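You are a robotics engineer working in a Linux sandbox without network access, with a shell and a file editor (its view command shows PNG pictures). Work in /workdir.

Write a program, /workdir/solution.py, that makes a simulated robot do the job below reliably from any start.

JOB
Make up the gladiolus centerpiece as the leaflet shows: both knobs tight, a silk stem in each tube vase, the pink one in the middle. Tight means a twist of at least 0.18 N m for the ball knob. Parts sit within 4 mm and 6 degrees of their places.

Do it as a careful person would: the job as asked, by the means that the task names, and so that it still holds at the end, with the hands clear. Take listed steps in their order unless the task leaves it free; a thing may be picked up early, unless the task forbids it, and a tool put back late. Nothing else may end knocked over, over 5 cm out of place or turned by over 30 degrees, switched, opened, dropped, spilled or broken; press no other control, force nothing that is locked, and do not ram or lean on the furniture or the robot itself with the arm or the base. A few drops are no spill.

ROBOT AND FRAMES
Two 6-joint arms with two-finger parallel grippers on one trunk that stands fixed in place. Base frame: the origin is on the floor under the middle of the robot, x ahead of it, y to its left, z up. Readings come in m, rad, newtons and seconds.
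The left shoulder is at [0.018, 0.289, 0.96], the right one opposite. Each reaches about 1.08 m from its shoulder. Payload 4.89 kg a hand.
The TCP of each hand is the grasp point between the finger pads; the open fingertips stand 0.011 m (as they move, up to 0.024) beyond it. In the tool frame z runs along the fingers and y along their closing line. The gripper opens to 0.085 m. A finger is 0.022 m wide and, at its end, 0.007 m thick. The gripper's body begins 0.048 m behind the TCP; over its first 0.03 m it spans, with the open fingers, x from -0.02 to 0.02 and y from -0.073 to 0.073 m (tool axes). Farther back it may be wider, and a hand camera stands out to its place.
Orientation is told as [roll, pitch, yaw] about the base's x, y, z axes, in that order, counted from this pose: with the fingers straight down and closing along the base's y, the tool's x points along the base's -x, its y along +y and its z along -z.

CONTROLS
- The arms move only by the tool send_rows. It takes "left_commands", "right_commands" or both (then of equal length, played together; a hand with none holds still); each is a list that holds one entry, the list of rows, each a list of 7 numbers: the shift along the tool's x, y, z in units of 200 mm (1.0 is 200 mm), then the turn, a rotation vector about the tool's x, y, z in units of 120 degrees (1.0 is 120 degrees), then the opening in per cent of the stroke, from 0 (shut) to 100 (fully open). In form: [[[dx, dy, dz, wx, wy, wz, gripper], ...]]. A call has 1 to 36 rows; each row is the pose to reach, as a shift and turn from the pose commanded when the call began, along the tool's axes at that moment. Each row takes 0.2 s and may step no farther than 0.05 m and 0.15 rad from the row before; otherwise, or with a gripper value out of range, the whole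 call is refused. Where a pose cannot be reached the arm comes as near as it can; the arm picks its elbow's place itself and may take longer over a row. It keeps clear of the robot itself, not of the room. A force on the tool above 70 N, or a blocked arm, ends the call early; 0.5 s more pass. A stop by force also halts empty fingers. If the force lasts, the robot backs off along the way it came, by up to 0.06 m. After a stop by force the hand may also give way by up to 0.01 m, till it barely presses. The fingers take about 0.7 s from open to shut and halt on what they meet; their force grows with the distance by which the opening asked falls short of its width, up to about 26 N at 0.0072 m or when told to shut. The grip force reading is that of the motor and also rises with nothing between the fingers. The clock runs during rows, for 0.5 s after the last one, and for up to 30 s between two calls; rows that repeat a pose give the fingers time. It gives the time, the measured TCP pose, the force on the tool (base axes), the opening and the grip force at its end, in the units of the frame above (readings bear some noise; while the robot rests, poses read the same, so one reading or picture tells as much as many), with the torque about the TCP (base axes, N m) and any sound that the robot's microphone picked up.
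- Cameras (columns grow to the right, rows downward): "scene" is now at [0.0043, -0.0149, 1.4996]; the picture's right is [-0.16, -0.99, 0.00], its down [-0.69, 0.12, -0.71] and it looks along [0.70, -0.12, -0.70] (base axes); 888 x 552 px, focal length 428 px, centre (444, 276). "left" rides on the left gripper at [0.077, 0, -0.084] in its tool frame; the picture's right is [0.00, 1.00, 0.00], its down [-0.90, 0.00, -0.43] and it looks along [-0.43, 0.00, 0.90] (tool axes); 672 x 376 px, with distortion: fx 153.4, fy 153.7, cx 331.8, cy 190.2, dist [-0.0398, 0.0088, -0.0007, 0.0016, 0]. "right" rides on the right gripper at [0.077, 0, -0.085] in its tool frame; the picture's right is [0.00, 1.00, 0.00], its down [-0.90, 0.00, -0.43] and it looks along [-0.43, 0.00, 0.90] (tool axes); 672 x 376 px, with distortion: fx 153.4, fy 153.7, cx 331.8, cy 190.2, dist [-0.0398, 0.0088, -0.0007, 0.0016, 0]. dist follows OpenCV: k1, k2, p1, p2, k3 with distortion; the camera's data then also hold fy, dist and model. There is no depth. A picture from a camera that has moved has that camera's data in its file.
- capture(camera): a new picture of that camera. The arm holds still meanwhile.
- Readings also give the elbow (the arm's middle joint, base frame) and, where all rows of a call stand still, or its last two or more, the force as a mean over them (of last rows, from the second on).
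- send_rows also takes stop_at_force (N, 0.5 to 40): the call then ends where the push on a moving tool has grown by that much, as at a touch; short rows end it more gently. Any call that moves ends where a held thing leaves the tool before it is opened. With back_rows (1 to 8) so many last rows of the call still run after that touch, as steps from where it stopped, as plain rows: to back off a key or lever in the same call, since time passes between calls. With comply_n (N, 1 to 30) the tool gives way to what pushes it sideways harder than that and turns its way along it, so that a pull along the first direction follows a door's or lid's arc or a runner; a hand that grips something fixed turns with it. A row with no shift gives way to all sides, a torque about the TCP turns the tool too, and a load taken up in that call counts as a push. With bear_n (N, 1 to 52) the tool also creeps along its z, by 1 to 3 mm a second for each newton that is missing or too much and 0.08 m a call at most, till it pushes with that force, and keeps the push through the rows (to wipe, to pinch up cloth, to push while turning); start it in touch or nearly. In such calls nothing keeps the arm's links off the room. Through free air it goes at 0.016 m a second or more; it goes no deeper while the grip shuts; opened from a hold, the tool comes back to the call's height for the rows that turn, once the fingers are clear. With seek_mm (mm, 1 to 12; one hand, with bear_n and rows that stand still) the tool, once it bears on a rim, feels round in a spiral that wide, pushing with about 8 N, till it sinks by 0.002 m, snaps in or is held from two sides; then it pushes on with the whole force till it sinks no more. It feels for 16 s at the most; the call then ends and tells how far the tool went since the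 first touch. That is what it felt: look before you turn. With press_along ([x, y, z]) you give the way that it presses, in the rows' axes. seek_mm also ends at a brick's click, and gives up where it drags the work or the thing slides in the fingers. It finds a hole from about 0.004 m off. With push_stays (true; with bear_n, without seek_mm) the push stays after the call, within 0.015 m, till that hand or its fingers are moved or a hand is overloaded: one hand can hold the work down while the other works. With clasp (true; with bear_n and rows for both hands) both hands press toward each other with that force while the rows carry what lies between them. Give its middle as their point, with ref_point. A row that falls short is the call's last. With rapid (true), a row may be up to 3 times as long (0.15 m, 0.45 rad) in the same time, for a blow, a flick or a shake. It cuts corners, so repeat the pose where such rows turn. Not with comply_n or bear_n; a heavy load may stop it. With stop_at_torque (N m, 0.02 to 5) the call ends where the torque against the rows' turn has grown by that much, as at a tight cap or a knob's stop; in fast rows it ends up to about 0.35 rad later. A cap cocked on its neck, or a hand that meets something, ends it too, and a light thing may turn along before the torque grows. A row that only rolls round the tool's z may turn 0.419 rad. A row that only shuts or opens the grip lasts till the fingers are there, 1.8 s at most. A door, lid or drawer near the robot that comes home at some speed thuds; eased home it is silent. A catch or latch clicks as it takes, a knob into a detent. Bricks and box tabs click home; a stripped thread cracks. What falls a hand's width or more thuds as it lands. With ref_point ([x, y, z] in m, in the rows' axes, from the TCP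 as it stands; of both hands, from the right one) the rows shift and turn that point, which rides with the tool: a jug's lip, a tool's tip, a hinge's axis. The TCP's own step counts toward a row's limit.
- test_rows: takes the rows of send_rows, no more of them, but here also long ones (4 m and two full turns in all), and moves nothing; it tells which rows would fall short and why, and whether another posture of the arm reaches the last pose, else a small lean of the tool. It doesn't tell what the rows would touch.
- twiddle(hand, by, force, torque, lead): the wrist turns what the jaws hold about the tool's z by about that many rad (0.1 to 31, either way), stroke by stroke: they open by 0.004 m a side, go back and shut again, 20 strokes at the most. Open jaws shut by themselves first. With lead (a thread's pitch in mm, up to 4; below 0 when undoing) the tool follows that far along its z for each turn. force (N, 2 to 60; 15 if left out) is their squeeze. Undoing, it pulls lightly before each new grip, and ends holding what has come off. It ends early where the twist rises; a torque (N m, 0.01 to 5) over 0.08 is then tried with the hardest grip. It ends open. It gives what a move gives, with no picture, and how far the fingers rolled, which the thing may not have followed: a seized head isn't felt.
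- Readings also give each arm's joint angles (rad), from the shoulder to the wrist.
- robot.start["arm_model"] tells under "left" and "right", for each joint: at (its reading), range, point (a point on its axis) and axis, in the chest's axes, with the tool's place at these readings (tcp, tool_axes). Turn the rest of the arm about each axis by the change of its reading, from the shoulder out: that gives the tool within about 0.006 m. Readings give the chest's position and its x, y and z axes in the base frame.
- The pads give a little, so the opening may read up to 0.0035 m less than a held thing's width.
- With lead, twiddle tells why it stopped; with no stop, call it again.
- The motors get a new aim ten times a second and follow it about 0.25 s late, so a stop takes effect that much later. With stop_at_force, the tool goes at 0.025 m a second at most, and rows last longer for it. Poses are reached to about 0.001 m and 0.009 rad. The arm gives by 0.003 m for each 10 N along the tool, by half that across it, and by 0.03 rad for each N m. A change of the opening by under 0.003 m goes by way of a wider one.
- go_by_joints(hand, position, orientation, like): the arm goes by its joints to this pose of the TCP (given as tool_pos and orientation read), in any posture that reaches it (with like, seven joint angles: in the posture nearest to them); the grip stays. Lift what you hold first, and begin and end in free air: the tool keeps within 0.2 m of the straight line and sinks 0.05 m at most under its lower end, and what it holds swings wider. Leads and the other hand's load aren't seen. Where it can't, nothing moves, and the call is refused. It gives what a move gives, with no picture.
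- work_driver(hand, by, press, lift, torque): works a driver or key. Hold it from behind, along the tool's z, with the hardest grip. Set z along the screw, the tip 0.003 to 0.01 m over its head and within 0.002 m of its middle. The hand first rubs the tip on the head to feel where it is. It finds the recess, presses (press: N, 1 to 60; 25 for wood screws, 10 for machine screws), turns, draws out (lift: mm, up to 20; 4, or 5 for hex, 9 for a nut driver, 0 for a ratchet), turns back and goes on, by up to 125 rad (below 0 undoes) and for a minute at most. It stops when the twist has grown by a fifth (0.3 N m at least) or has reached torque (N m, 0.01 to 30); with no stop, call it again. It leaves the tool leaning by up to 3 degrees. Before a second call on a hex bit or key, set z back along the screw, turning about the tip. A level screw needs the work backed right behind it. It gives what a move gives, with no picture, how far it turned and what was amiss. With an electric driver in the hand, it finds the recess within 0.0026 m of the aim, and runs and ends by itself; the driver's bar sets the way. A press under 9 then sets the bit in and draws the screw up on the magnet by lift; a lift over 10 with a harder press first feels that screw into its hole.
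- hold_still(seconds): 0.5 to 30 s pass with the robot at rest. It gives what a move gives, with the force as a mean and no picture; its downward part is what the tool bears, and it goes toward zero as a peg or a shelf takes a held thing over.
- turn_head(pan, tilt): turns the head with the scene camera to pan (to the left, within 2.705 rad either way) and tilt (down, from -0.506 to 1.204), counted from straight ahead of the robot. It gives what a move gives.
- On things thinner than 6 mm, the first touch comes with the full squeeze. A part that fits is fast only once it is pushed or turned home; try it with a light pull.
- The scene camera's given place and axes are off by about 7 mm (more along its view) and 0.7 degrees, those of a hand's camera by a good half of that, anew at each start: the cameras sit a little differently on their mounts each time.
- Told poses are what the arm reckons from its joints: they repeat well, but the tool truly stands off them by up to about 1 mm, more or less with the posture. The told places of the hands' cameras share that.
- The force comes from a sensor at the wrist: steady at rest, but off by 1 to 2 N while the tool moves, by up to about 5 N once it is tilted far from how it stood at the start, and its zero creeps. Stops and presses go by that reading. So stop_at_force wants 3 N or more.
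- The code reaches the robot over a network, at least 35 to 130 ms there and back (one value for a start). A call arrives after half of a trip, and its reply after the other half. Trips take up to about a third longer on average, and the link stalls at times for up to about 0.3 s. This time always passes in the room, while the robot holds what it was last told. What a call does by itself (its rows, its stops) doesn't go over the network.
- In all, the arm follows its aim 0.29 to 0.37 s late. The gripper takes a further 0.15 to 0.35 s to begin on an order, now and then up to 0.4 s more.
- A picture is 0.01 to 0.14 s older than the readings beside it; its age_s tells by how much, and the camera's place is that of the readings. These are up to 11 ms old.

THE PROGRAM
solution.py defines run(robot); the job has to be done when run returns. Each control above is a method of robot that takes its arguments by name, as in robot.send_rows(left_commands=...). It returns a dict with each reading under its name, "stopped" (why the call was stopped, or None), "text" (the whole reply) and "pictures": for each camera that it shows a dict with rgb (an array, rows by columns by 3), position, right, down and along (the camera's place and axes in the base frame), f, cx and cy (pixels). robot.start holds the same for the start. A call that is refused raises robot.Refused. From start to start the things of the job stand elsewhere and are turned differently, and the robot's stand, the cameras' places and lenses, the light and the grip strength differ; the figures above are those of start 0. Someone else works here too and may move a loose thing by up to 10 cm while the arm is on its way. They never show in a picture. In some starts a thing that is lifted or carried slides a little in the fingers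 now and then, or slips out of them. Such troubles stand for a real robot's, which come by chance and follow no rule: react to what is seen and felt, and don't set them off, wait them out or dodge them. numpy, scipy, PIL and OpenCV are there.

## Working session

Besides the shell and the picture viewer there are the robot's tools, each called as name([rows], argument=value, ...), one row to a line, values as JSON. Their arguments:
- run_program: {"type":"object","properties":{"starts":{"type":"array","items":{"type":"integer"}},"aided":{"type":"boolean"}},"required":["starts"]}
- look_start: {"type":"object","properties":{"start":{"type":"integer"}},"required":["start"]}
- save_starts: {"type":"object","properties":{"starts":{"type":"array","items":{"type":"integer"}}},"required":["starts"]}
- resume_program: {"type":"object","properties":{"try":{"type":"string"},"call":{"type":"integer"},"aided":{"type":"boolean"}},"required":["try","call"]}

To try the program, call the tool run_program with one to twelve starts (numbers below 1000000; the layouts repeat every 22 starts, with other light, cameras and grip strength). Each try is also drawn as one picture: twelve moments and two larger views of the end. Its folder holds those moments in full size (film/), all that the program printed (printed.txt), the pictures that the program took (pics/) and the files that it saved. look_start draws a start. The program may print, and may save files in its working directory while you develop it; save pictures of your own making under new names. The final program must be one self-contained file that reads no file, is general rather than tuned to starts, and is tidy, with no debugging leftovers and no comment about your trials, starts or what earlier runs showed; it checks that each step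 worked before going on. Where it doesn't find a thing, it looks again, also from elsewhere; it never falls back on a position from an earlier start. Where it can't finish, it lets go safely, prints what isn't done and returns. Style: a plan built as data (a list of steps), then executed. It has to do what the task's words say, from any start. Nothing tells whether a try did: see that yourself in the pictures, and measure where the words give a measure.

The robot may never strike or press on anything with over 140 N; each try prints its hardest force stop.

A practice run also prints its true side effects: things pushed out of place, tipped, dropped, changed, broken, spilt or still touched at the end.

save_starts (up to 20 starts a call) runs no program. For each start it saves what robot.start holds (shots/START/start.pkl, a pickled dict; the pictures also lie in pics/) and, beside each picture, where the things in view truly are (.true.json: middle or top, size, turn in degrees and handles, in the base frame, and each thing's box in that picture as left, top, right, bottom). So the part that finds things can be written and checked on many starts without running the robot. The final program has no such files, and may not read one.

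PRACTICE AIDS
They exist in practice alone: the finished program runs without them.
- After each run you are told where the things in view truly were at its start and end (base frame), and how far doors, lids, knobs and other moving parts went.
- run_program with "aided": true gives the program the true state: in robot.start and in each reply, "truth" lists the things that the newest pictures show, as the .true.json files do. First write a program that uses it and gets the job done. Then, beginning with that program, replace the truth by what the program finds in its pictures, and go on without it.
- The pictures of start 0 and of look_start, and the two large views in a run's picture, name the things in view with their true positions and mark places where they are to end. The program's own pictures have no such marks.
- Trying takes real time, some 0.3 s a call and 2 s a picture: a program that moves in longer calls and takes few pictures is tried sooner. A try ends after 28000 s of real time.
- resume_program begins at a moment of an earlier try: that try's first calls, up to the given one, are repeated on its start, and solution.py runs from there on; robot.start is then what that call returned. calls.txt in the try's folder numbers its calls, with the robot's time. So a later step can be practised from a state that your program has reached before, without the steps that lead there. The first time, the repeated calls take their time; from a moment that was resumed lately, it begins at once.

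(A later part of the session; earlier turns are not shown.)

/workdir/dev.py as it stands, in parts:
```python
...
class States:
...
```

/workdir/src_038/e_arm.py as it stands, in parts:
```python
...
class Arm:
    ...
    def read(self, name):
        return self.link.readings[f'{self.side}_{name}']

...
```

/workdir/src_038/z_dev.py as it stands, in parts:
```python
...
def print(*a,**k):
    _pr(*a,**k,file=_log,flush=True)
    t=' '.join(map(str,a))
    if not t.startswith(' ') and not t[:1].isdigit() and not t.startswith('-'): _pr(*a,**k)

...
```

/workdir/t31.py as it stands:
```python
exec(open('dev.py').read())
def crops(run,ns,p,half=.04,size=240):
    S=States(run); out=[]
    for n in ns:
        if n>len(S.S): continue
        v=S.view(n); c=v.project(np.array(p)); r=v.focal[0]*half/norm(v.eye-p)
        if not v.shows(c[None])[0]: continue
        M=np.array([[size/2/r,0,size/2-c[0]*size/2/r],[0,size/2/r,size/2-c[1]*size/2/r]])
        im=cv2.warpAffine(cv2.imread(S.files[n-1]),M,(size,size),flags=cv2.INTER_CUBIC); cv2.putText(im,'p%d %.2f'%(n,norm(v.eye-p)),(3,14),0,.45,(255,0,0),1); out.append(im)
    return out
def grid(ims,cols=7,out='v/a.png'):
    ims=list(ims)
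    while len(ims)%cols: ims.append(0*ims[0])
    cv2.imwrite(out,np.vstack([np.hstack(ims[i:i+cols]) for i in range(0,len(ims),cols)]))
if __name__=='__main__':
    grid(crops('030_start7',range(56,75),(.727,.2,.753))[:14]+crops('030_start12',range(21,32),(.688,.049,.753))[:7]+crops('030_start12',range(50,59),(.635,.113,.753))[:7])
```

run_program(starts=[124,125,126,127,128,129,130,131,132,133,134,135], aided=false)

```text
start 124: the program ran to its end; ended at 1267 s after 412 calls; force stops 0; side effects: none; picture: runs/038_start124/film.png
truly, at the start (base frame, m): vase stand base middle [0.867, -0.196, 0.804], turned -175.0 degrees; top rail middle [0.807, 0.084, 0.746], turned -1.0 degrees; tube vase middle [0.647, 0.167, 0.812], turned -178.0 degrees; silk gladiolus middle [0.811, -0.428, 0.776], turned -90.0 degrees; tube vase middle [0.985, 0.134, 0.812], turned 1.0 degrees; silk gladiolus middle [0.811, -0.503, 0.776], turned -90.0 degrees; tube vase middle [0.831, -0.015, 0.812], turned 56.0 degrees; silk gladiolus middle [0.811, -0.353, 0.776], turned -90.0 degrees; ball knob middle [0.689, 0.02, 0.757], turned -87.0 degrees; ball knob middle [0.737, 0.355, 0.757], turned 47.0 degrees; stem rest middle [0.803, -0.428, 0.759], turned -90.0 degrees; tube holder middle [0.86, 0.195, 0.753], turned -90.0 degrees; garage door remote middle [0.76, 0.44, 0.748], turned 7.0 degrees
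truly, at the end (base frame, m): vase stand base middle [0.781, -0.192, 0.804], turned 166.0 degrees; top rail middle [0.78, -0.192, 0.854], turned -14.0 degrees; tube vase middle [0.849, -0.209, 0.824], turned -176.0 degrees; silk gladiolus middle [0.722, -0.17, 0.939], turned -94.0 degrees; tube vase middle [0.713, -0.175, 0.824], turned -27.0 degrees; silk gladiolus middle [0.791, -0.195, 0.939], turned -80.0 degrees; tube vase middle [0.781, -0.193, 0.824], turned 102.0 degrees; silk gladiolus middle [0.853, -0.2, 0.939], turned -58.0 degrees; ball knob middle [0.896, -0.221, 0.877], turned -78.0 degrees; ball knob middle [0.667, -0.164, 0.877], turned -39.0 degrees
truly, parts that move: blue mailer right inner wall turns from 90 (shut) to 0 (open) degrees: -0 at the start, -0 to -0 on the way, -0 at the end; blue mailer right wall top turns from 90 (shut) to 0 (open) degrees: -0 at the start, -0 to -0 on the way, -0 at the end; blue mailer right outer wall turns from 90 (shut) to 0 (open) degrees: -0 at the start, -0 to -0 on the way, -0 at the end; blue mailer right front ear turns from 90 (shut) to 0 (open) degrees: -0 at the start, -0 to -0 on the way, -0 at the end; blue mailer right back ear turns from 90 (shut) to 0 (open) degrees: 0 at the start, 0 to 0 on the way, 0 at the end
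screw a knob onto the near post: the knob is not where it was
The centerpiece is made up.
end t1267 cpu 73 calls 412 pics 100

start 125: the program ran to its end; ended at 1228 s after 386 calls; force stops 0; side effects: none; picture: runs/038_start125/film.png
truly, at the start (base frame, m): vase stand base middle [0.801, -0.276, 0.804], turned 25.0 degrees; top rail middle [0.866, -0.087, 0.746], turned 16.0 degrees; tube vase middle [0.648, -0.027, 0.812], turned 165.0 degrees; silk gladiolus middle [0.824, -0.5, 0.776], turned -90.0 degrees; tube vase middle [0.956, 0.03, 0.812], turned 145.0 degrees; silk gladiolus middle [0.824, -0.575, 0.776], turned -90.0 degrees; tube vase middle [0.868, 0.017, 0.812], turned -179.0 degrees; silk gladiolus middle [0.824, -0.425, 0.776], turned -90.0 degrees; ball knob middle [0.795, 0.175, 0.757], turned 120.0 degrees; ball knob middle [0.726, 0.008, 0.757], turned -23.0 degrees; stem rest middle [0.816, -0.5, 0.759], turned -90.0 degrees; garage door remote middle [0.76, 0.34, 0.748], turned 7.0 degrees
truly, at the end (base frame, m): vase stand base middle [0.798, -0.275, 0.804], turned 23.0 degrees; top rail middle [0.799, -0.274, 0.854], turned 22.0 degrees; tube vase middle [0.863, -0.248, 0.824], turned 112.0 degrees; silk gladiolus middle [0.742, -0.296, 0.939], turned -46.0 degrees; tube vase middle [0.734, -0.301, 0.824], turned 108.0 degrees; silk gladiolus middle [0.809, -0.274, 0.939], turned -93.0 degrees; tube vase middle [0.799, -0.275, 0.824], turned 113.0 degrees; silk gladiolus middle [0.874, -0.248, 0.938], turned -100.0 degrees; ball knob middle [0.689, -0.32, 0.877], turned 5.0 degrees; ball knob middle [0.907, -0.229, 0.877], turned -180.0 degrees
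truly, parts that move: blue mailer right inner wall turns from 90 (shut) to 0 (open) degrees: -0 at the start, -0 to -0 on the way, -0 at the end; blue mailer right wall top turns from 90 (shut) to 0 (open) degrees: -0 at the start, -0 to -0 on the way, -0 at the end; blue mailer right outer wall turns from 90 (shut) to 0 (open) degrees: -0 at the start, -0 to -0 on the way, -0 at the end; blue mailer right front ear turns from 90 (shut) to 0 (open) degrees: -0 at the start, -0 to -0 on the way, -0 at the end; blue mailer right back ear turns from 90 (shut) to 0 (open) degrees: 0 at the start, 0 to 0 on the way, 0 at the end
stand a tube vase in the middle hole: the tube vase is not down in its socket
The centerpiece is made up.
end t1228 cpu 55 calls 386 pics 94

start 126: the program ran to its end; ended at 1105 s after 349 calls; force stops 0; side effects: none; picture: runs/038_start126/film.png
truly, at the start (base frame, m): vase stand base middle [0.943, -0.157, 0.804], turned -119.0 degrees; top rail middle [0.774, -0.054, 0.746], turned -91.0 degrees; tube vase middle [0.889, 0.09, 0.812], turned -17.0 degrees; silk gladiolus middle [0.861, -0.446, 0.776], turned -93.0 degrees; tube vase middle [0.873, 0.207, 0.812], turned -88.0 degrees; silk gladiolus middle [0.857, -0.521, 0.776], turned -93.0 degrees; tube vase middle [0.807, 0.245, 0.812], turned -151.0 degrees; silk gladiolus middle [0.865, -0.371, 0.776], turned -93.0 degrees; ball knob middle [0.688, -0.209, 0.757], turned -49.0 degrees; ball knob middle [0.706, -0.079, 0.757], turned 110.0 degrees; garage door remote middle [0.81, 0.39, 0.748], turned 7.0 degrees; blue mailer right inner wall middle [0.795, 0.493, 0.741], turned to -0.0 degrees (shut 90.0, open 0.0); blue mailer right wall top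 middle [0.795, 0.525, 0.741], turned to -0.0 degrees (shut 90.0, open 0.0); blue mailer right front ear middle [0.721, 0.57, 0.741], turned to -0.0 degrees (shut 90.0, open 0.0); blue mailer right outer wall middle [0.795, 0.557, 0.741], turned to -0.0 degrees (shut 90.0, open 0.0); stem rest middle [0.853, -0.446, 0.759], turned -93.0 degrees
truly, at the end (base frame, m): vase stand base middle [0.863, -0.155, 0.804], turned -74.0 degrees; top rail middle [0.862, -0.155, 0.854], turned 106.0 degrees; tube vase middle [0.844, -0.088, 0.824], turned -61.0 degrees; silk gladiolus middle [0.882, -0.212, 0.938], turned -53.0 degrees; tube vase middle [0.883, -0.222, 0.824], turned -178.0 degrees; silk gladiolus middle [0.864, -0.145, 0.939], turned -64.0 degrees; tube vase middle [0.863, -0.155, 0.824], turned -165.0 degrees; silk gladiolus middle [0.85, -0.08, 0.938], turned -83.0 degrees; ball knob middle [0.83, -0.042, 0.877], turned -55.0 degrees; ball knob middle [0.896, -0.268, 0.877], turned 69.0 degrees
truly, parts that move: blue mailer right inner wall turns from 90 (shut) to 0 (open) degrees: -0 at the start, -0 to -0 on the way, -0 at the end; blue mailer right wall top turns from 90 (shut) to 0 (open) degrees: -0 at the start, -0 to -0 on the way, -0 at the end; blue mailer right front ear turns from 90 (shut) to 0 (open) degrees: -0 at the start, -0 to -0 on the way, -0 at the end; blue mailer right outer wall turns from 90 (shut) to 0 (open) degrees: -0 at the start, -0 to -0 on the way, -0 at the end; blue mailer right back ear turns from 90 (shut) to 0 (open) degrees: 0 at the start, 0 to 0 on the way, 0 at the end
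The centerpiece is made up.
end t1105 cpu 35 calls 349 pics 86

start 127: the program ran to its end; ended at 1433 s after 451 calls; force stops 0; side effects: none; picture: runs/038_start127/film.png
truly, at the start (base frame, m): vase stand base middle [0.734, -0.041, 0.804], turned -87.0 degrees; top rail middle [0.774, 0.137, 0.746], turned -179.0 degrees; tube vase middle [0.664, 0.223, 0.812], turned -133.0 degrees; silk gladiolus middle [0.826, -0.329, 0.776], turned -84.0 degrees; tube vase middle [0.782, 0.381, 0.812], turned 48.0 degrees; silk gladiolus middle [0.833, -0.403, 0.776], turned -84.0 degrees; tube vase middle [0.916, 0.023, 0.812], turned 132.0 degrees; silk gladiolus middle [0.819, -0.254, 0.776], turned -84.0 degrees; ball knob middle [0.68, 0.346, 0.757], turned -87.0 degrees; ball knob middle [0.716, 0.272, 0.757], turned -128.0 degrees; garage door remote middle [0.76, 0.49, 0.748], turned 7.0 degrees; tube holder middle [0.86, 0.245, 0.753], turned -90.0 degrees; blue mailer right inner wall middle [0.745, 0.593, 0.741], turned to -0.0 degrees (shut 90.0, open 0.0); blue mailer right wall top middle [0.745, 0.625, 0.741], turned to -0.0 degrees (shut 90.0, open 0.0); blue mailer right front ear middle [0.671, 0.67, 0.741], turned to -0.0 degrees (shut 90.0, open 0.0)
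truly, at the end (base frame, m): vase stand base middle [0.73, -0.04, 0.804], turned -87.0 degrees; top rail middle [0.73, -0.04, 0.854], turned 93.0 degrees; tube vase middle [0.727, 0.03, 0.824], turned -176.0 degrees; silk gladiolus middle [0.733, 0.037, 0.939], turned -90.0 degrees; tube vase middle [0.73, -0.04, 0.824], turned 36.0 degrees; silk gladiolus middle [0.725, -0.031, 0.938], turned -16.0 degrees; tube vase middle [0.733, -0.11, 0.824], turned 120.0 degrees; silk gladiolus middle [0.736, -0.114, 0.939], turned -48.0 degrees; ball knob middle [0.725, 0.078, 0.877], turned -75.0 degrees; ball knob middle [0.736, -0.158, 0.877], turned 130.0 degrees
truly, parts that move: blue mailer right inner wall turns from 90 (shut) to 0 (open) degrees: -0 at the start, -0 to -0 on the way, -0 at the end; blue mailer right wall top turns from 90 (shut) to 0 (open) degrees: -0 at the start, -0 to -0 on the way, -0 at the end; blue mailer right front ear turns from 90 (shut) to 0 (open) degrees: -0 at the start, -0 to -0 on the way, -0 at the end; blue mailer right outer wall turns from 90 (shut) to 0 (open) degrees: -0 at the start, -0 to -0 on the way, -0 at the end; blue mailer right back ear turns from 90 (shut) to 0 (open) degrees: 0 at the start, 0 to 0 on the way, 0 at the end
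screw a knob onto the near post: the knob has slipped out of the left hand
screw a knob onto the near post: something is in the way of the right hand
The centerpiece is made up.
end t1432 cpu 60 calls 451 pics 113

start 128: the program ran to its end; ended at 1225 s after 384 calls; force stops 0; side effects: none; picture: runs/038_start128/film.png
truly, at the start (base frame, m): vase stand base middle [0.823, -0.203, 0.804], turned 15.0 degrees; top rail middle [0.809, -0.013, 0.746], turned 163.0 degrees; tube vase middle [0.813, 0.245, 0.812], turned -152.0 degrees; silk gladiolus middle [0.908, -0.46, 0.776], turned -73.0 degrees; tube vase middle [0.937, 0.215, 0.812], turned -84.0 degrees; silk gladiolus middle [0.931, -0.532, 0.776], turned -73.0 degrees; tube vase middle [1.047, 0.04, 0.812], turned -179.0 degrees; silk gladiolus middle [0.886, -0.388, 0.776], turned -73.0 degrees; ball knob middle [0.78, 0.191, 0.757], turned -179.0 degrees; ball knob middle [0.731, 0.175, 0.757], turned 20.0 degrees; garage door remote middle [0.81, 0.39, 0.748], turned 7.0 degrees; blue mailer right inner wall middle [0.795, 0.493, 0.741], turned to -0.0 degrees (shut 90.0, open 0.0); blue mailer right wall top middle [0.795, 0.525, 0.741], turned to -0.0 degrees (shut 90.0, open 0.0); blue mailer right front ear middle [0.721, 0.57, 0.741], turned to -0.0 degrees (shut 90.0, open 0.0); blue mailer right outer wall middle [0.795, 0.557, 0.741], turned to -0.0 degrees (shut 90.0, open 0.0); tube holder middle [0.91, 0.145, 0.753], turned -90.0 degrees
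truly, at the end (base frame, m): vase stand base middle [0.802, -0.224, 0.804], turned 59.0 degrees; top rail middle [0.802, -0.224, 0.854], turned -121.0 degrees; tube vase middle [0.838, -0.164, 0.824], turned -167.0 degrees; silk gladiolus middle [0.769, -0.274, 0.938], turned -55.0 degrees; tube vase middle [0.802, -0.224, 0.824], turned -129.0 degrees; silk gladiolus middle [0.81, -0.219, 0.939], turned -90.0 degrees; tube vase middle [0.766, -0.284, 0.824], turned 135.0 degrees; silk gladiolus middle [0.836, -0.157, 0.939], turned -118.0 degrees; ball knob middle [0.741, -0.325, 0.877], turned 84.0 degrees; ball knob middle [0.864, -0.123, 0.877], turned -42.0 degrees
truly, parts that move: blue mailer right inner wall turns from 90 (shut) to 0 (open) degrees: -0 at the start, -0 to -0 on the way, -0 at the end; blue mailer right wall top turns from 90 (shut) to 0 (open) degrees: -0 at the start, -0 to -0 on the way, -0 at the end; blue mailer right front ear turns from 90 (shut) to 0 (open) degrees: -0 at the start, -0 to -0 on the way, -0 at the end; blue mailer right outer wall turns from 90 (shut) to 0 (open) degrees: -0 at the start, -0 to -0 on the way, -0 at the end; blue mailer right back ear turns from 90 (shut) to 0 (open) degrees: 0 at the start, 0 to 0 on the way, 0 at the end; blue mailer right lid wing turns from 90 (shut) to 0 (open) degrees: 0 at the start, 0 to 0 on the way, 0 at the end
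The centerpiece is made up.
end t1225 cpu 40 calls 384 pics 89

start 129: the program ran to its end; ended at 1198 s after 404 calls; force stops 0; side effects: none; picture: runs/038_start129/film.png
truly, at the start (base frame, m): vase stand base middle [0.811, -0.122, 0.804], turned -87.0 degrees; top rail middle [0.7, -0.109, 0.746], turned -99.0 degrees; tube vase middle [0.731, 0.189, 0.812], turned 54.0 degrees; silk gladiolus middle [0.91, -0.423, 0.776], turned -93.0 degrees; tube vase middle [0.894, 0.104, 0.812], turned -89.0 degrees; silk gladiolus middle [0.907, -0.498, 0.776], turned -93.0 degrees; tube vase middle [0.92, -0.177, 0.812], turned 179.0 degrees; silk gladiolus middle [0.914, -0.348, 0.776], turned -93.0 degrees; ball knob middle [0.639, 0.144, 0.757], turned 59.0 degrees; ball knob middle [0.682, 0.354, 0.757], turned -72.0 degrees
truly, at the end (base frame, m): vase stand base middle [0.809, -0.118, 0.804], turned -87.0 degrees; top rail middle [0.808, -0.117, 0.854], turned -87.0 degrees; tube vase middle [0.809, -0.117, 0.824], turned 13.0 degrees; silk gladiolus middle [0.819, -0.182, 0.939], turned -47.0 degrees; tube vase middle [0.812, -0.188, 0.825], turned -131.0 degrees; silk gladiolus middle [0.815, -0.109, 0.939], turned -49.0 degrees; tube vase middle [0.804, -0.048, 0.824], turned -133.0 degrees; silk gladiolus middle [0.803, -0.039, 0.939], turned -77.0 degrees; ball knob middle [0.815, -0.236, 0.877], turned -34.0 degrees; ball knob middle [0.802, 0.0, 0.877], turned -92.0 degrees
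truly, parts that move: blue mailer right inner wall turns from 90 (shut) to 0 (open) degrees: -0 at the start, -0 to -0 on the way, -0 at the end; blue mailer right wall top turns from 90 (shut) to 0 (open) degrees: -0 at the start, -0 to -0 on the way, -0 at the end; blue mailer right outer wall turns from 90 (shut) to 0 (open) degrees: -0 at the start, -0 to -0 on the way, -0 at the end; blue mailer right front ear turns from 90 (shut) to 0 (open) degrees: -0 at the start, -0 to -0 on the way, -0 at the end; blue mailer right back ear turns from 90 (shut) to 0 (open) degrees: 0 at the start, 0 to 0 on the way, 0 at the end
stand a tube vase in the near hole: the tube vase does not show in its seat
The centerpiece is made up.
end t1198 cpu 43 calls 404 pics 91

start 130: the program ran to its end; ended at 1222 s after 377 calls; force stops 0; side effects: none; picture: runs/038_start130/film.png
truly, at the start (base frame, m): vase stand base middle [0.801, -0.082, 0.804], turned -65.0 degrees; top rail middle [1.008, 0.137, 0.746], turned -87.0 degrees; tube vase middle [0.647, 0.072, 0.812], turned 44.0 degrees; silk gladiolus middle [0.8, -0.438, 0.776], turned -91.0 degrees; tube vase middle [0.645, 0.308, 0.812], turned -108.0 degrees; silk gladiolus middle [0.799, -0.513, 0.776], turned -91.0 degrees; tube vase middle [0.957, -0.091, 0.812], turned -42.0 degrees; silk gladiolus middle [0.802, -0.363, 0.776], turned -91.0 degrees; ball knob middle [0.721, 0.151, 0.757], turned 73.0 degrees; ball knob middle [0.75, 0.098, 0.757], turned 11.0 degrees; stem rest middle [0.792, -0.438, 0.759], turned -91.0 degrees; garage door remote middle [0.76, 0.44, 0.748], turned 7.0 degrees; blue mailer right inner wall middle [0.745, 0.543, 0.741], turned to -0.0 degrees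 (shut 90.0, open 0.0); blue mailer right wall top middle [0.745, 0.575, 0.741], turned to -0.0 degrees (shut 90.0, open 0.0); blue mailer right front ear middle [0.671, 0.62, 0.741], turned to -0.0 degrees (shut 90.0, open 0.0); tube holder middle [0.86, 0.195, 0.753], turned -90.0 degrees
truly, at the end (base frame, m): vase stand base middle [0.799, -0.081, 0.804], turned -67.0 degrees; top rail middle [0.799, -0.082, 0.854], turned -67.0 degrees; tube vase middle [0.827, -0.146, 0.824], turned -6.0 degrees; silk gladiolus middle [0.781, -0.013, 0.939], turned -104.0 degrees; tube vase middle [0.799, -0.082, 0.824], turned -99.0 degrees; silk gladiolus middle [0.806, -0.075, 0.939], turned -103.0 degrees; tube vase middle [0.771, -0.018, 0.824], turned 27.0 degrees; silk gladiolus middle [0.831, -0.148, 0.939], turned -29.0 degrees; ball knob middle [0.846, -0.189, 0.877], turned 87.0 degrees; ball knob middle [0.752, 0.027, 0.877], turned -126.0 degrees
truly, parts that move: blue mailer right inner wall turns from 90 (shut) to 0 (open) degrees: -0 at the start, -0 to -0 on the way, -0 at the end; blue mailer right wall top turns from 90 (shut) to 0 (open) degrees: -0 at the start, -0 to -0 on the way, -0 at the end; blue mailer right front ear turns from 90 (shut) to 0 (open) degrees: -0 at the start, -0 to -0 on the way, -0 at the end; blue mailer right outer wall turns from 90 (shut) to 0 (open) degrees: -0 at the start, -0 to -0 on the way, -0 at the end; blue mailer right back ear turns from 90 (shut) to 0 (open) degrees: 0 at the start, 0 to 0 on the way, 0 at the end; blue mailer right lid wing turns from 90 (shut) to 0 (open) degrees: 0 at the start, 0 to 0 on the way, 0 at the end
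set the rail on the posts: the rail has slipped out of the left hand
The centerpiece is made up.
end t1222 cpu 49 calls 377 pics 93

start 131: the program ran to its end; ended at 1098 s after 352 calls; force stops 0; side effects: none; picture: runs/038_start131/film.png
truly, at the start (base frame, m): vase stand base middle [0.825, -0.194, 0.804], turned 179.0 degrees; top rail middle [0.931, 0.299, 0.746], turned 166.0 degrees; tube vase middle [0.825, 0.098, 0.812], turned 23.0 degrees; silk gladiolus middle [0.851, -0.407, 0.776], turned -81.0 degrees; tube vase middle [0.86, -0.017, 0.812], turned -98.0 degrees; silk gladiolus middle [0.863, -0.481, 0.776], turned -81.0 degrees; tube vase middle [1.001, 0.206, 0.812], turned 101.0 degrees; silk gladiolus middle [0.839, -0.333, 0.776], turned -81.0 degrees; ball knob middle [0.716, 0.287, 0.757], turned -177.0 degrees; ball knob middle [0.755, -0.051, 0.757], turned -121.0 degrees; stem rest middle [0.844, -0.409, 0.759], turned -81.0 degrees; garage door remote middle [0.76, 0.44, 0.748], turned 7.0 degrees; tube holder middle [0.86, 0.195, 0.753], turned -90.0 degrees; blue mailer right inner wall middle [0.745, 0.543, 0.741], turned to -0.0 degrees (shut 90.0, open 0.0)
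truly, at the end (base frame, m): vase stand base middle [0.775, -0.194, 0.804], turned 170.0 degrees; top rail middle [0.775, -0.194, 0.854], turned 169.0 degrees; tube vase middle [0.775, -0.194, 0.824], turned 53.0 degrees; silk gladiolus middle [0.714, -0.174, 0.939], turned -102.0 degrees; tube vase middle [0.844, -0.206, 0.824], turned -93.0 degrees; silk gladiolus middle [0.778, -0.185, 0.939], turned -67.0 degrees; tube vase middle [0.706, -0.181, 0.824], turned 69.0 degrees; silk gladiolus middle [0.842, -0.196, 0.939], turned -45.0 degrees; ball knob middle [0.659, -0.173, 0.877], turned 90.0 degrees; ball knob middle [0.891, -0.215, 0.877], turned -61.0 degrees
truly, parts that move: blue mailer right inner wall turns from 90 (shut) to 0 (open) degrees: -0 at the start, -0 to -0 on the way, -0 at the end; blue mailer right wall top turns from 90 (shut) to 0 (open) degrees: -0 at the start, -0 to -0 on the way, -0 at the end; blue mailer right outer wall turns from 90 (shut) to 0 (open) degrees: -0 at the start, -0 to -0 on the way, -0 at the end; blue mailer right front ear turns from 90 (shut) to 0 (open) degrees: -0 at the start, -0 to -0 on the way, -0 at the end; blue mailer right back ear turns from 90 (shut) to 0 (open) degrees: 0 at the start, 0 to 0 on the way, 0 at the end; blue mailer right lid wing turns from 90 (shut) to 0 (open) degrees: 0 at the start, 0 to 0 on the way, 0 at the end
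The centerpiece is made up.
end t1097 cpu 37 calls 352 pics 85

start 132: the program ran to its end; ended at 1122 s after 382 calls; force stops 0; side effects: none; picture: runs/038_start132/film.png
truly, at the start (base frame, m): vase stand base middle [0.824, -0.288, 0.804], turned 2.0 degrees; top rail middle [0.86, -0.182, 0.746], turned 173.0 degrees; tube vase middle [0.66, 0.052, 0.812], turned -74.0 degrees; silk gladiolus middle [0.819, -0.533, 0.776], turned -83.0 degrees; tube vase middle [0.796, 0.188, 0.812], turned -80.0 degrees; silk gladiolus middle [0.828, -0.608, 0.776], turned -83.0 degrees; tube vase middle [0.831, -0.01, 0.812], turned 17.0 degrees; silk gladiolus middle [0.809, -0.459, 0.776], turned -83.0 degrees; ball knob middle [0.652, -0.099, 0.757], turned 46.0 degrees; ball knob middle [0.732, 0.186, 0.757], turned 175.0 degrees; garage door remote middle [0.76, 0.34, 0.748], turned 7.0 degrees; tube holder middle [0.86, 0.095, 0.753], turned -90.0 degrees; stem rest middle [0.811, -0.534, 0.759], turned -83.0 degrees; blue mailer right inner wall middle [0.745, 0.443, 0.741], turned to -0.0 degrees (shut 90.0, open 0.0)
truly, at the end (base frame, m): vase stand base middle [0.791, -0.286, 0.804], turned -10.0 degrees; top rail middle [0.79, -0.286, 0.854], turned 170.0 degrees; tube vase middle [0.859, -0.298, 0.824], turned -70.0 degrees; silk gladiolus middle [0.732, -0.276, 0.938], turned -95.0 degrees; tube vase middle [0.721, -0.274, 0.824], turned -105.0 degrees; silk gladiolus middle [0.795, -0.277, 0.938], turned -56.0 degrees; tube vase middle [0.79, -0.286, 0.824], turned 68.0 degrees; silk gladiolus middle [0.864, -0.288, 0.938], turned -51.0 degrees; ball knob middle [0.674, -0.266, 0.877], turned 58.0 degrees
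truly, parts that move: blue mailer right inner wall turns from 90 (shut) to 0 (open) degrees: -0 at the start, -0 to -0 on the way, -0 at the end; blue mailer right wall top turns from 90 (shut) to 0 (open) degrees: -0 at the start, -0 to -0 on the way, -0 at the end; blue mailer right outer wall turns from 90 (shut) to 0 (open) degrees: -0 at the start, -0 to -0 on the way, -0 at the end; blue mailer right front ear turns from 90 (shut) to 0 (open) degrees: -0 at the start, -0 to -0 on the way, -0 at the end; blue mailer right back ear turns from 90 (shut) to 0 (open) degrees: 0 at the start, 0 to 0 on the way, 0 at the end
The centerpiece is made up.
end t1122 cpu 32 calls 382 pics 85

start 133: the program ran to its end; ended at 1708 s after 512 calls; force stops 0; side effects: none; picture: runs/038_start133/film.png
truly, at the start (base frame, m): vase stand base middle [0.76, -0.173, 0.804], turned 44.0 degrees; top rail middle [0.79, 0.003, 0.746], turned 3.0 degrees; tube vase middle [0.674, 0.214, 0.812], turned 87.0 degrees; silk gladiolus middle [0.827, -0.484, 0.776], turned -81.0 degrees; tube vase middle [0.827, 0.229, 0.812], turned 173.0 degrees; silk gladiolus middle [0.839, -0.558, 0.776], turned -81.0 degrees; tube vase middle [0.975, 0.004, 0.812], turned -166.0 degrees; silk gladiolus middle [0.816, -0.41, 0.776], turned -81.0 degrees; ball knob middle [0.769, 0.214, 0.757], turned -154.0 degrees; ball knob middle [0.703, 0.108, 0.757], turned -91.0 degrees; garage door remote middle [0.76, 0.39, 0.748], turned 7.0 degrees; blue mailer right inner wall middle [0.745, 0.493, 0.741], turned to -0.0 degrees (shut 90.0, open 0.0); blue mailer right front ear middle [0.671, 0.57, 0.741], turned to -0.0 degrees (shut 90.0, open 0.0); blue mailer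 right wall top middle [0.745, 0.525, 0.741], turned to -0.0 degrees (shut 90.0, open 0.0); blue mailer right outer wall middle [0.745, 0.557, 0.741], turned to -0.0 degrees (shut 90.0, open 0.0); tube holder middle [0.86, 0.145, 0.753], turned -90.0 degrees
truly, at the end (base frame, m): vase stand base middle [0.761, -0.168, 0.804], turned 43.0 degrees; top rail middle [0.762, -0.167, 0.854], turned 43.0 degrees; tube vase middle [0.813, -0.119, 0.824], turned 40.0 degrees; silk gladiolus middle [0.706, -0.206, 0.939], turned -20.0 degrees; tube vase middle [0.762, -0.168, 0.824], turned 126.0 degrees; silk gladiolus middle [0.767, -0.158, 0.938], turned -72.0 degrees; tube vase middle [0.71, -0.215, 0.825], turned 113.0 degrees; silk gladiolus middle [0.822, -0.116, 0.939], turned -103.0 degrees; ball knob middle [0.675, -0.248, 0.877], turned 82.0 degrees; ball knob middle [0.848, -0.087, 0.877], turned 168.0 degrees
truly, parts that move: blue mailer right inner wall turns from 90 (shut) to 0 (open) degrees: -0 at the start, -0 to -0 on the way, -0 at the end; blue mailer right front ear turns from 90 (shut) to 0 (open) degrees: -0 at the start, -0 to -0 on the way, -0 at the end; blue mailer right wall top turns from 90 (shut) to 0 (open) degrees: -0 at the start, -0 to -0 on the way, -0 at the end; blue mailer right outer wall turns from 90 (shut) to 0 (open) degrees: -0 at the start, -0 to -0 on the way, -0 at the end; blue mailer right back ear turns from 90 (shut) to 0 (open) degrees: 0 at the start, 0 to 0 on the way, 0 at the end
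screw a knob onto the near post: the knob has slipped out of the right hand
screw a knob onto the near post: the left hand got no proper grip on the knob
screw a knob onto the near post: the right hand got no proper grip on the knob
screw a knob onto the near post: the knob had to be dragged clear first
screw a knob onto the near post: the knob has slipped out of the right hand
The centerpiece is made up.
end t1708 cpu 167 calls 512 pics 142

start 134: the program ran to its end; ended at 1134 s after 367 calls; force stops 0; side effects: none; picture: runs/038_start134/film.png
truly, at the start (base frame, m): vase stand base middle [0.83, -0.169, 0.804], turned 170.0 degrees; top rail middle [0.834, 0.08, 0.746], turned 3.0 degrees; tube vase middle [0.665, 0.078, 0.812], turned 105.0 degrees; silk gladiolus middle [0.877, -0.394, 0.776], turned -96.0 degrees; tube vase middle [0.778, -0.016, 0.812], turned 2.0 degrees; silk gladiolus middle [0.869, -0.468, 0.776], turned -96.0 degrees; tube vase middle [0.946, -0.031, 0.812], turned 129.0 degrees; silk gladiolus middle [0.885, -0.319, 0.776], turned -96.0 degrees; ball knob middle [0.745, 0.265, 0.757], turned -120.0 degrees; ball knob middle [0.801, 0.275, 0.757], turned 5.0 degrees; stem rest middle [0.869, -0.393, 0.759], turned -96.0 degrees; tube holder middle [0.86, 0.195, 0.753], turned -90.0 degrees; garage door remote middle [0.76, 0.44, 0.748], turned 7.0 degrees; post cap middle [0.77, -0.61, 0.758], turned -90.0 degrees
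truly, at the end (base frame, m): vase stand base middle [0.774, -0.165, 0.804], turned 161.0 degrees; top rail middle [0.774, -0.165, 0.854], turned -19.0 degrees; tube vase middle [0.839, -0.188, 0.824], turned 100.0 degrees; silk gladiolus middle [0.841, -0.179, 0.939], turned -50.0 degrees; tube vase middle [0.774, -0.165, 0.824], turned 42.0 degrees; silk gladiolus middle [0.784, -0.165, 0.939], turned -83.0 degrees; tube vase middle [0.708, -0.141, 0.824], turned 124.0 degrees; silk gladiolus middle [0.717, -0.136, 0.938], turned -108.0 degrees; ball knob middle [0.885, -0.205, 0.877], turned -127.0 degrees; ball knob middle [0.663, -0.126, 0.877], turned -37.0 degrees
truly, parts that move: blue mailer right inner wall turns from 90 (shut) to 0 (open) degrees: -0 at the start, -0 to -0 on the way, -0 at the end; blue mailer right wall top turns from 90 (shut) to 0 (open) degrees: -0 at the start, -0 to -0 on the way, -0 at the end; blue mailer right outer wall turns from 90 (shut) to 0 (open) degrees: -0 at the start, -0 to -0 on the way, -0 at the end; blue mailer right front ear turns from 90 (shut) to 0 (open) degrees: -0 at the start, -0 to -0 on the way, -0 at the end; blue mailer right back ear turns from 90 (shut) to 0 (open) degrees: 0 at the start, 0 to 0 on the way, 0 at the end
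The centerpiece is made up.
end t1134 cpu 38 calls 367 pics 88

start 135: the program ran to its end; ended at 1070 s after 359 calls; force stops 0; side effects: none; picture: runs/038_start135/film.png
truly, at the start (base frame, m): vase stand base middle [0.869, -0.225, 0.804], turned -11.0 degrees; top rail middle [0.65, 0.059, 0.746], turned 95.0 degrees; tube vase middle [0.906, -0.037, 0.818], turned -79.0 degrees; silk gladiolus middle [0.805, -0.526, 0.776], turned -93.0 degrees; tube vase middle [0.877, 0.149, 0.812], turned 160.0 degrees; silk gladiolus middle [0.801, -0.601, 0.776], turned -93.0 degrees; tube vase middle [0.826, 0.155, 0.812], turned 43.0 degrees; silk gladiolus middle [0.809, -0.451, 0.776], turned -93.0 degrees; ball knob middle [0.787, 0.077, 0.757], turned -116.0 degrees; ball knob middle [0.835, -0.115, 0.757], turned -117.0 degrees; stem rest middle [0.797, -0.525, 0.759], turned -93.0 degrees; garage door remote middle [0.76, 0.34, 0.748], turned 7.0 degrees; blue mailer right inner wall middle [0.745, 0.443, 0.741], turned to -0.0 degrees (shut 90.0, open 0.0); blue mailer right front ear middle [0.671, 0.52, 0.741], turned to -0.0 degrees (shut 90.0, open 0.0); blue mailer right wall top middle [0.745, 0.475, 0.741], turned to -0.0 degrees (shut 90.0, open 0.0)
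truly, at the end (base frame, m): vase stand base middle [0.806, -0.243, 0.804], turned -30.0 degrees; top rail middle [0.806, -0.243, 0.854], turned -30.0 degrees; tube vase middle [0.867, -0.279, 0.824], turned -80.0 degrees; silk gladiolus middle [0.756, -0.208, 0.939], turned -124.0 degrees; tube vase middle [0.746, -0.208, 0.824], turned 114.0 degrees; silk gladiolus middle [0.815, -0.237, 0.938], turned -86.0 degrees; tube vase middle [0.806, -0.243, 0.824], turned 88.0 degrees; silk gladiolus middle [0.876, -0.275, 0.938], turned -72.0 degrees; ball knob middle [0.704, -0.184, 0.877], turned -108.0 degrees; ball knob middle [0.909, -0.302, 0.877], turned -95.0 degrees
truly, parts that move: blue mailer right inner wall turns from 90 (shut) to 0 (open) degrees: -0 at the start, -0 to -0 on the way, -0 at the end; blue mailer right front ear turns from 90 (shut) to 0 (open) degrees: -0 at the start, -0 to -0 on the way, -0 at the end; blue mailer right wall top turns from 90 (shut) to 0 (open) degrees: -0 at the start, -0 to -0 on the way, -0 at the end; blue mailer right outer wall turns from 90 (shut) to 0 (open) degrees: -0 at the start, -0 to -0 on the way, -0 at the end; blue mailer right back ear turns from 90 (shut) to 0 (open) degrees: 0 at the start, 0 to 0 on the way, 0 at the end; blue mailer right lid wing turns from 90 (shut) to 0 (open) degrees: 0 at the start, 0 to 0 on the way, 0 at the end
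The centerpiece is made up.
end t1070 cpu 33 calls 359 pics 85
```

```bash
cd /workdir; python3 - <<'E'
import cv2
im=cv2.imread('/workdir/runs/038_start132/film.png'); print(im.shape); h=im.shape[0]; cv2.imwrite('/workdir/v/a.png',im[int(h*.55):])
E
grep -v "best \(stand\|tube\|stem\)\|in place\|in hand" runs/038_start133/log.txt | awk '/STEP screw a knob onto the near/{f=1} /STEP tighten the near/{f=0} f' | cut -c1-150 | head -60
```

```text
(1000, 1280, 3)
 0.06/7 0.07/7 0.07/7 0.10/6 0.09/6 0.12/8 0.12/7 0.15/7 0.16/6 0.21/6 0.18/7 0.20/6 0.26/5 428.6 STEP screw a knob onto the near post call 111 cpu 38
 428.6  take knob right c5.8 p0.60 x-0.006 r0.00 (0.7679 0.2132 0.7400 y0.0) -> (0.7800 0.0250 0.7400 y0.0) cpu 38
 436.6   confirm p27 knob True a0.82 n45 d0.6 (0.7684 0.2134 0.7400 y0.0)
 442.9   confirm p28 knob True a0.80 n37 d0.9 (0.7686 0.2143 0.7400 y0.0)
 448.0   gripped w0.0253 32.5 [ 0.3  0.  -1.4] call 118
 457.9   SOUND heard: thud
 457.9   !! call 120 stopped in row 29 (right hand): the held thing left the tool; the commanded pose is now the measured one [0.4481, 0.6283, 1.1513]
screw a knob onto the near post: the knob has slipped out of the right hand
   best knob 0.39 ('(0.9505 0.0433 0.7418 b-150 t0.56)', 1) 
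   best knob 0.00 None 
 513.9  take knob left c6.4 p0.55 x-0.008 r-0.36 (0.9505 0.0433 0.7418 b-150 t0.56) -> (0.7800 0.0250 0.7400 y0.0) cpu 62
 543.4   confirm p38 knob True a0.54 n33 d21.0 (0.9505 0.0414 0.7415 b-159 t0.57)
 551.1   confirm p39 knob True a0.76 n38 d30.8 (0.9484 0.0436 0.7400 b-147 t0.65)
 556.2   gripped w0.0323 32.9 [-0.7  0.   0. ] call 149
screw a knob onto the near post: the left hand got no proper grip on the knob
   best knob 0.44 ('(0.9486 0.0453 0.7546 b-138 t-0.08)', 1) 
   best knob 0.00 None 
 621.1  take knob left c8.9 p1.10 x-0.015 r-0.43 (0.9486 0.0453 0.7546 b-138 t-0.08) -> (0.7050 0.0400 0.7400 y0.0) cpu 87
 652.4   confirm p49 knob True a0.66 n49 d26.0 (0.9433 0.0435 0.7573 b-134 t-0.22)
 652.4  take knob right c12.1 p1.49 x-0.015 r0.00 (0.9433 0.0435 0.7573 b-134 t-0.22) -> (0.7402 0.0080 0.7490 b60 t0.20) cpu 89
 668.9   confirm p50 knob True a0.85 n48 d15.5 (0.9484 0.0455 0.7558 b-136 t-0.15)
 678.2   confirm p51 knob True a0.88 n48 d6.3 (0.9488 0.0452 0.7551 b-136 t-0.11)
 680.1   !! call 183 time: 680.1
left_tool_pos: [0.4506, 0.6291, 1.1511]
left_orientation: [0.005, 0.0, -0.001]
left_force: [-0.3,  [0.4506, 0.6291, 1.1511] [0.9268, 0.0249, 0.7909]
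screw a knob onto the near post: the right hand got no proper grip on the knob
   best knob 0.39 ('(0.9472 0.0415 0.7419 b-142 t0.55)', 1) 
   best knob 0.00 None 
 741.8  DRAG knob left c68.4 p0.83 x-0.030 r-0.72 (0.9472 0.0415 0.7419 b-142 t0.55) -> (0.9241 0.0509 0.7419 b-142 t0.55) cpu 113
 786.5   bear None [0.9097, 0.0416, 0.7878] [0.4498, -0.6298, 1.1487] [-0.5, 0.2, 3.5] [1.2, 0.5, -0.2]
 789.9   dragged (0.8991 0.0451 0.8243 b-23 t-0.96) call 213
screw a knob onto the near post: the knob had to be dragged clear first
   best knob 0.34 ('(0.9367 0.0609 0.7492 b-127 t0.19)', 1) 
   best knob 0.00 None 
 848.2  take knob left c6.7 p0.97 x-0.014 r-0.43 (0.9367 0.0609 0.7492 b-127 t0.19) -> (0.7500 0.0550 0.7400 y0.0) cpu 138
 880.3   confirm p71 knob True a0.72 n42 d4.4 (0.9364 0.0611 0.7490 b-126 t0.20)
 889.5   confirm p72 knob True a0.73 n42 d4.1 (0.9369 0.0617 0.7486 b-125 t0.22)
 894.8   gripped w0.0269 33.2 [-0.7 -0.9  0.6] call 243
 919.4   lower to -0.030: True -0.0011 [-1.2 -1.7  2.6]
 925.5  take knob right c2.1 p0.00 x0.000 r0.00 (0.7500 0.0550 0.7400 y0.0) -> (0.6759 -0.2489 0.8606 y-136.6) cpu 139
 940.4   confirm p74 knob True a0.90 n36 d1.6 (0.7499 0.0566 0.7400 y0.0)
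 949.4   confirm p75 knob True a0.88 n39 d0.2 (0.7498 0.0567 0.7400 y0.0)
 955.0   gripped w0.0248 33.1 [ 1.2  0.8 -0.3] call 262
 962.7   SOUND heard: thud
 962.7   !! call 265 stopped in row 18 (right hand): the held thing left the tool; the commanded pose is now the measured one [0.4507, 0.631, 1.1491] 
screw a knob onto the near post: the knob has slipped out of the right hand
   best knob 0.43 ('(0.7530 -0.0021 0.7400 y0.0)', 0) 
   best knob 0.00 None 
1018.1  take knob right c2.1 p0.00 x0.000 r0.00 (0.7530 -0.0021 0.7400 y0.0) -> (0.6755 -0.2492 0.8605 y-136.7) cpu 153
1037.2   confirm p85 knob True a0.82 n36 d0.4 (0.7534 -0.0024 0.7400 y0.0)
1046.3   confirm p86 knob True a0.80 n40 d0.4 (0.7534 -0.0019 0.7400 y0.0)
1051.6   gripped w0.0243 33.4 [ 0.9  1.  -0.4] call 293
1061.2   confirm p88 stand True a0.68 n217 d1.3 (0.7620 -0.1674 0.7407 y-136.6)
1065.2   confirm p89 stand True a0.79 n194 d0.1 (0.7619 -0.1674 0.7408 y-136.6)
1072.2   lower to 0.120: True 0.1287 [1.8 0.5 0.9]
1076.1   lower to 0.120: True 0.1266 [0.5 0.3 1.3]
1143.2   twiddle 17.802 None [0.6759, -0.2492, 0.8906] [0.6, 0.5, -0.6]
1207.3   twiddle 15.708 None [0.6748, -0.2499, 0.8893] [0.8, 0.8, 0.0]
1243.9   twiddle 3.962 the twist at the wrist rose to the torque asked for [0.6748, -0.2496, 0.889] [1.5, 0.5, -0.4]
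```

View /workdir/v/a.png

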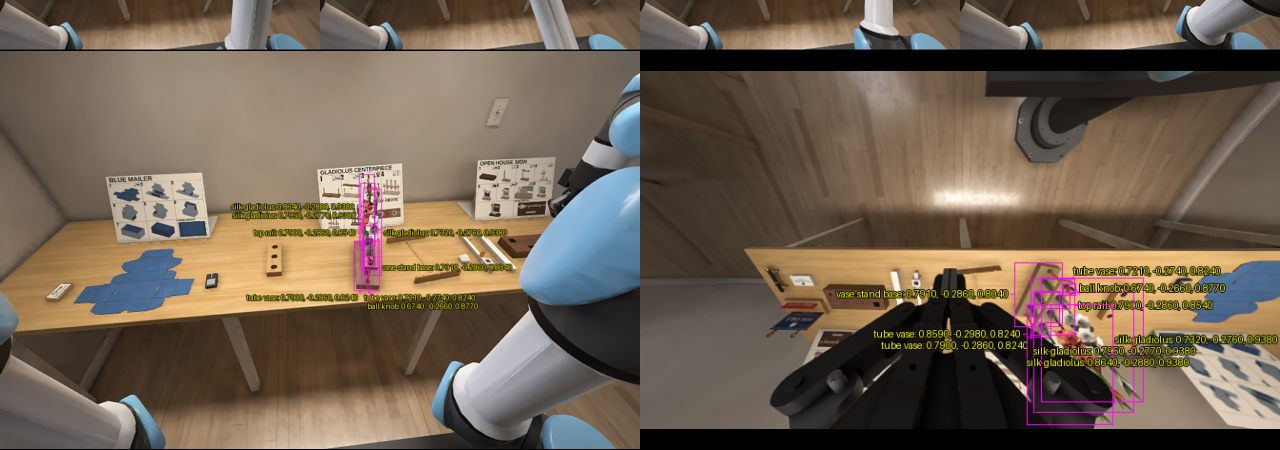

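```bash
cd /workdir && python3 - <<'E'
exec(open('/workdir/t31.py').read().split("if __name__")[0])
S=States('038_start132'); n=len(S.S)
A=crops('038_start132',[n-1,n-6],(0.79,-0.286,0.86),.17,300)
A+=crops('038_start133',[38,39,49,50,51,71],(0.945,0.05,0.752),.035,300)
grid(A,cols=4)
E
```

```text
(no output)
```

View /workdir/v/a.png

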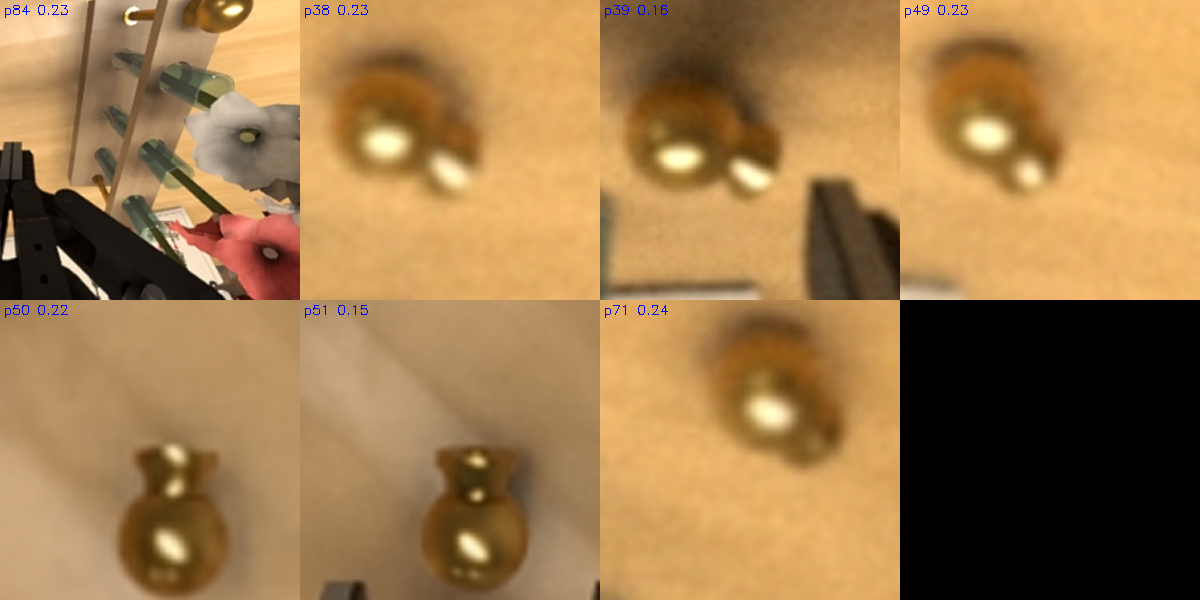

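```bash
cd /workdir && python3 - <<'E'
exec(open('/workdir/t31.py').read().split("if __name__")[0])
S=States('038_start132'); n=len(S.S)
A=crops('038_start132',range(n-16,n+1),(0.906,-0.306,0.877),.06,200)
grid(A,cols=7)
E
grep -B12 -A6 "does not show" runs/038_start129/log.txt | cut -c1-200; grep -B14 -A12 "not down in" runs/038_start125/log.txt | grep -v best | cut -c1-170;  grep -B5 -A3 "in the way" runs/038_start127/log.txt | grep -v "best [st]" | cut -c1-170
```

```text
 899.9   lower to 0.008: True 0.0249 [ 0.6 -1.3  0.2]
 903.5   lower to 0.008: True 0.0251 [ 0.6 -1.  -0.1]
 907.0   lower to 0.008: True 0.0250 [ 0.8 -0.4  0.5]
 910.7   lower to 0.008: True 0.0250 [ 1.1 -0.2 -0.4]
 914.3   lower to 0.008: True 0.0252 [ 1.  -1.2  0.3]
 917.8   lower to 0.008: True 0.0251 [ 0.1 -1.1  0.5]
 921.4   lower to 0.008: True 0.0254 [ 0.2 -1.1  0.2]
 925.0   lower to 0.008: True 0.0249 [ 1.5 -1.2  0.6]
 928.5   lower to 0.008: True 0.0253 [ 1.2 -1.6 -0.8]
 932.0   lower to 0.008: True 0.0253 [ 0.6 -1.7  0.1]
 948.4   confirm p57 stand True a0.84 n107 d2.9 (0.8078 -0.1164 0.7404 y-86.9)
 948.4   in place p57 tube vase False a0.35 n142 [-2. -0. -1.] a0.34 n142 [6. 1. 3.] a0.30 n155 [ 1. -0. 13.] a0.36 n152 [ 6.  0. 13.] a0.31 n155 [ 4.  4. 13.] a0.24 n179 [-2.  4. 14.] a0.32 n190 [-9.
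stand a tube vase in the near hole: the tube vase does not show in its seat
   best stand 0.56 ('(0.8082 -0.1170 0.7401 y93.1)', 0) 
1006.9   in place p66 tube vase True a0.62 n386 [ 2.  1. -0.] a0.62 n386 [2. 1. 0.] a0.35 n418 [ 3. -0. 12.] a0.51 n384 [ 5. -3.  3.] a0.35 n418 [ 2.  1. 12.] a0.38 n489 [-0.  1. 15.] a0.38 n515 [-1. 
   best tube holder 0.78 ('(0.8600 0.1951 0.7399 y0.0)', 0) 
   best stem 0.70 ('(0.7311 -0.4149 0.7770 b-3 t0.00)', 0) 
   best stem 0.75 ('(0.7274 -0.4900 0.7770 b-3 t0.00)', 0) PINK
   best stem 0.70 ('(0.7351 -0.3401 0.7772 b-3 t0.00)', 0) 
 862.8   gripped w0.0240 31.5 [-0.7  0.  -0.3] call 233
 866.1   in hand p47 a0.49 n78 [ -1.1  -0.7 -30.3] [-4.  8.  0.] JUMP
 873.4   in hand p48 a0.81 n83 [ -1.   -0.7 -29.9] [-5. 10. -0.] 
 873.4   confirm p48 stand True a0.67 n167 d0.3 (0.8023 -0.2739 0.7401 y-156.6)
 877.3   in hand p49 a0.76 n83 [ -1.3  -0.8 -29.9] [-6. 11. -0.] 
 877.3   confirm p49 stand True a0.72 n156 d0.1 (0.8024 -0.2739 0.7401 y-156.6)
 886.6   lower to 0.096: False 0.0961 [-1.2 -0.9 -1.2]
 886.6   in hand p50 a0.76 n59 [  1.4  -0.5 -30.2] [-4. -5. -0.] 
 886.6   confirm p50 stand True a0.83 n154 d0.4 (0.8020 -0.2739 0.7400 y-156.6)
 895.3   lower to 0.031: False 0.0311 [-1.5 -0.6 -1.6]
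 898.7   lower to 0.008: True 0.0110 [-1.1 -1.8 -0.1]
 909.9   confirm p52 stand True a0.75 n148 d0.3 (0.8021 -0.2740 0.7400 y-156.7)
 909.9   in place p52 tube vase True a0.54 n144 [-0. -1. -1.] a0.41 n149 [-0. -1.  6.] a0.54 n189 [-1.  1. 15.] a0.52 n191 [-1.  1. 16.] a0.54 n189 [-1.  1. 15.] a0.52 n1
stand a tube vase in the middle hole: the tube vase is not down in its socket
 961.9   in place p61 tube vase True a0.72 n270 [-0. -1. -1.] a0.73 n270 [ 0. -1. -0.] a0.61 n369 [-0. -0. 14.] a0.54 n306 [ 1. -1. 14.] a0.61 n369 [-0.  0. 14.] a0.61 n3
 961.9 STEP stand a tube vase in the near hole call 276 cpu 50
 961.9  take tube vase right c1.9 p0.60 x-0.003 r0.00 (0.9566 0.0299 0.7400 y0.0) -> (0.7375 -0.3018 0.7519 y-156.7) cpu 50
 974.2   confirm p62 tube vase True a0.70 n101 d2.3 (0.9546 0.0288 0.7400 y0.0)
 983.2   confirm p63 tube vase True a0.58 n117 d3.8 (0.9576 0.0310 0.7400 y0.0)
 988.4   gripped w0.0248 31.7 [-1.   0.7 -0.2] call 285
 651.7   in hand p43 a0.35 n16 [0. 0. 0.] [0. 0. 0.] 
 656.9   in hand p44 a0.45 n16 [-7.2  0.2 -3.6] [ 0.  8. -0.] 
 656.9   confirm p44 stand True a0.74 n216 d0.5 (0.7306 -0.0400 0.7402 y-86.8)
 661.1   in hand p45 a0.32 n14 [-7.2  0.2 -3.6] [ 0.  8. -0.] 
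 661.1   confirm p45 stand True a0.86 n212 d0.1 (0.7306 -0.0401 0.7404 y-86.8)
screw a knob onto the near post: something is in the way of the right hand
 671.4   in hand p46 a0.33 n14 [-7.2  0.2 -3.6] [ 0.  8. -0.] 
 679.9   lower to -0.030: True 0.0150 [0.  1.1 1.4]
```

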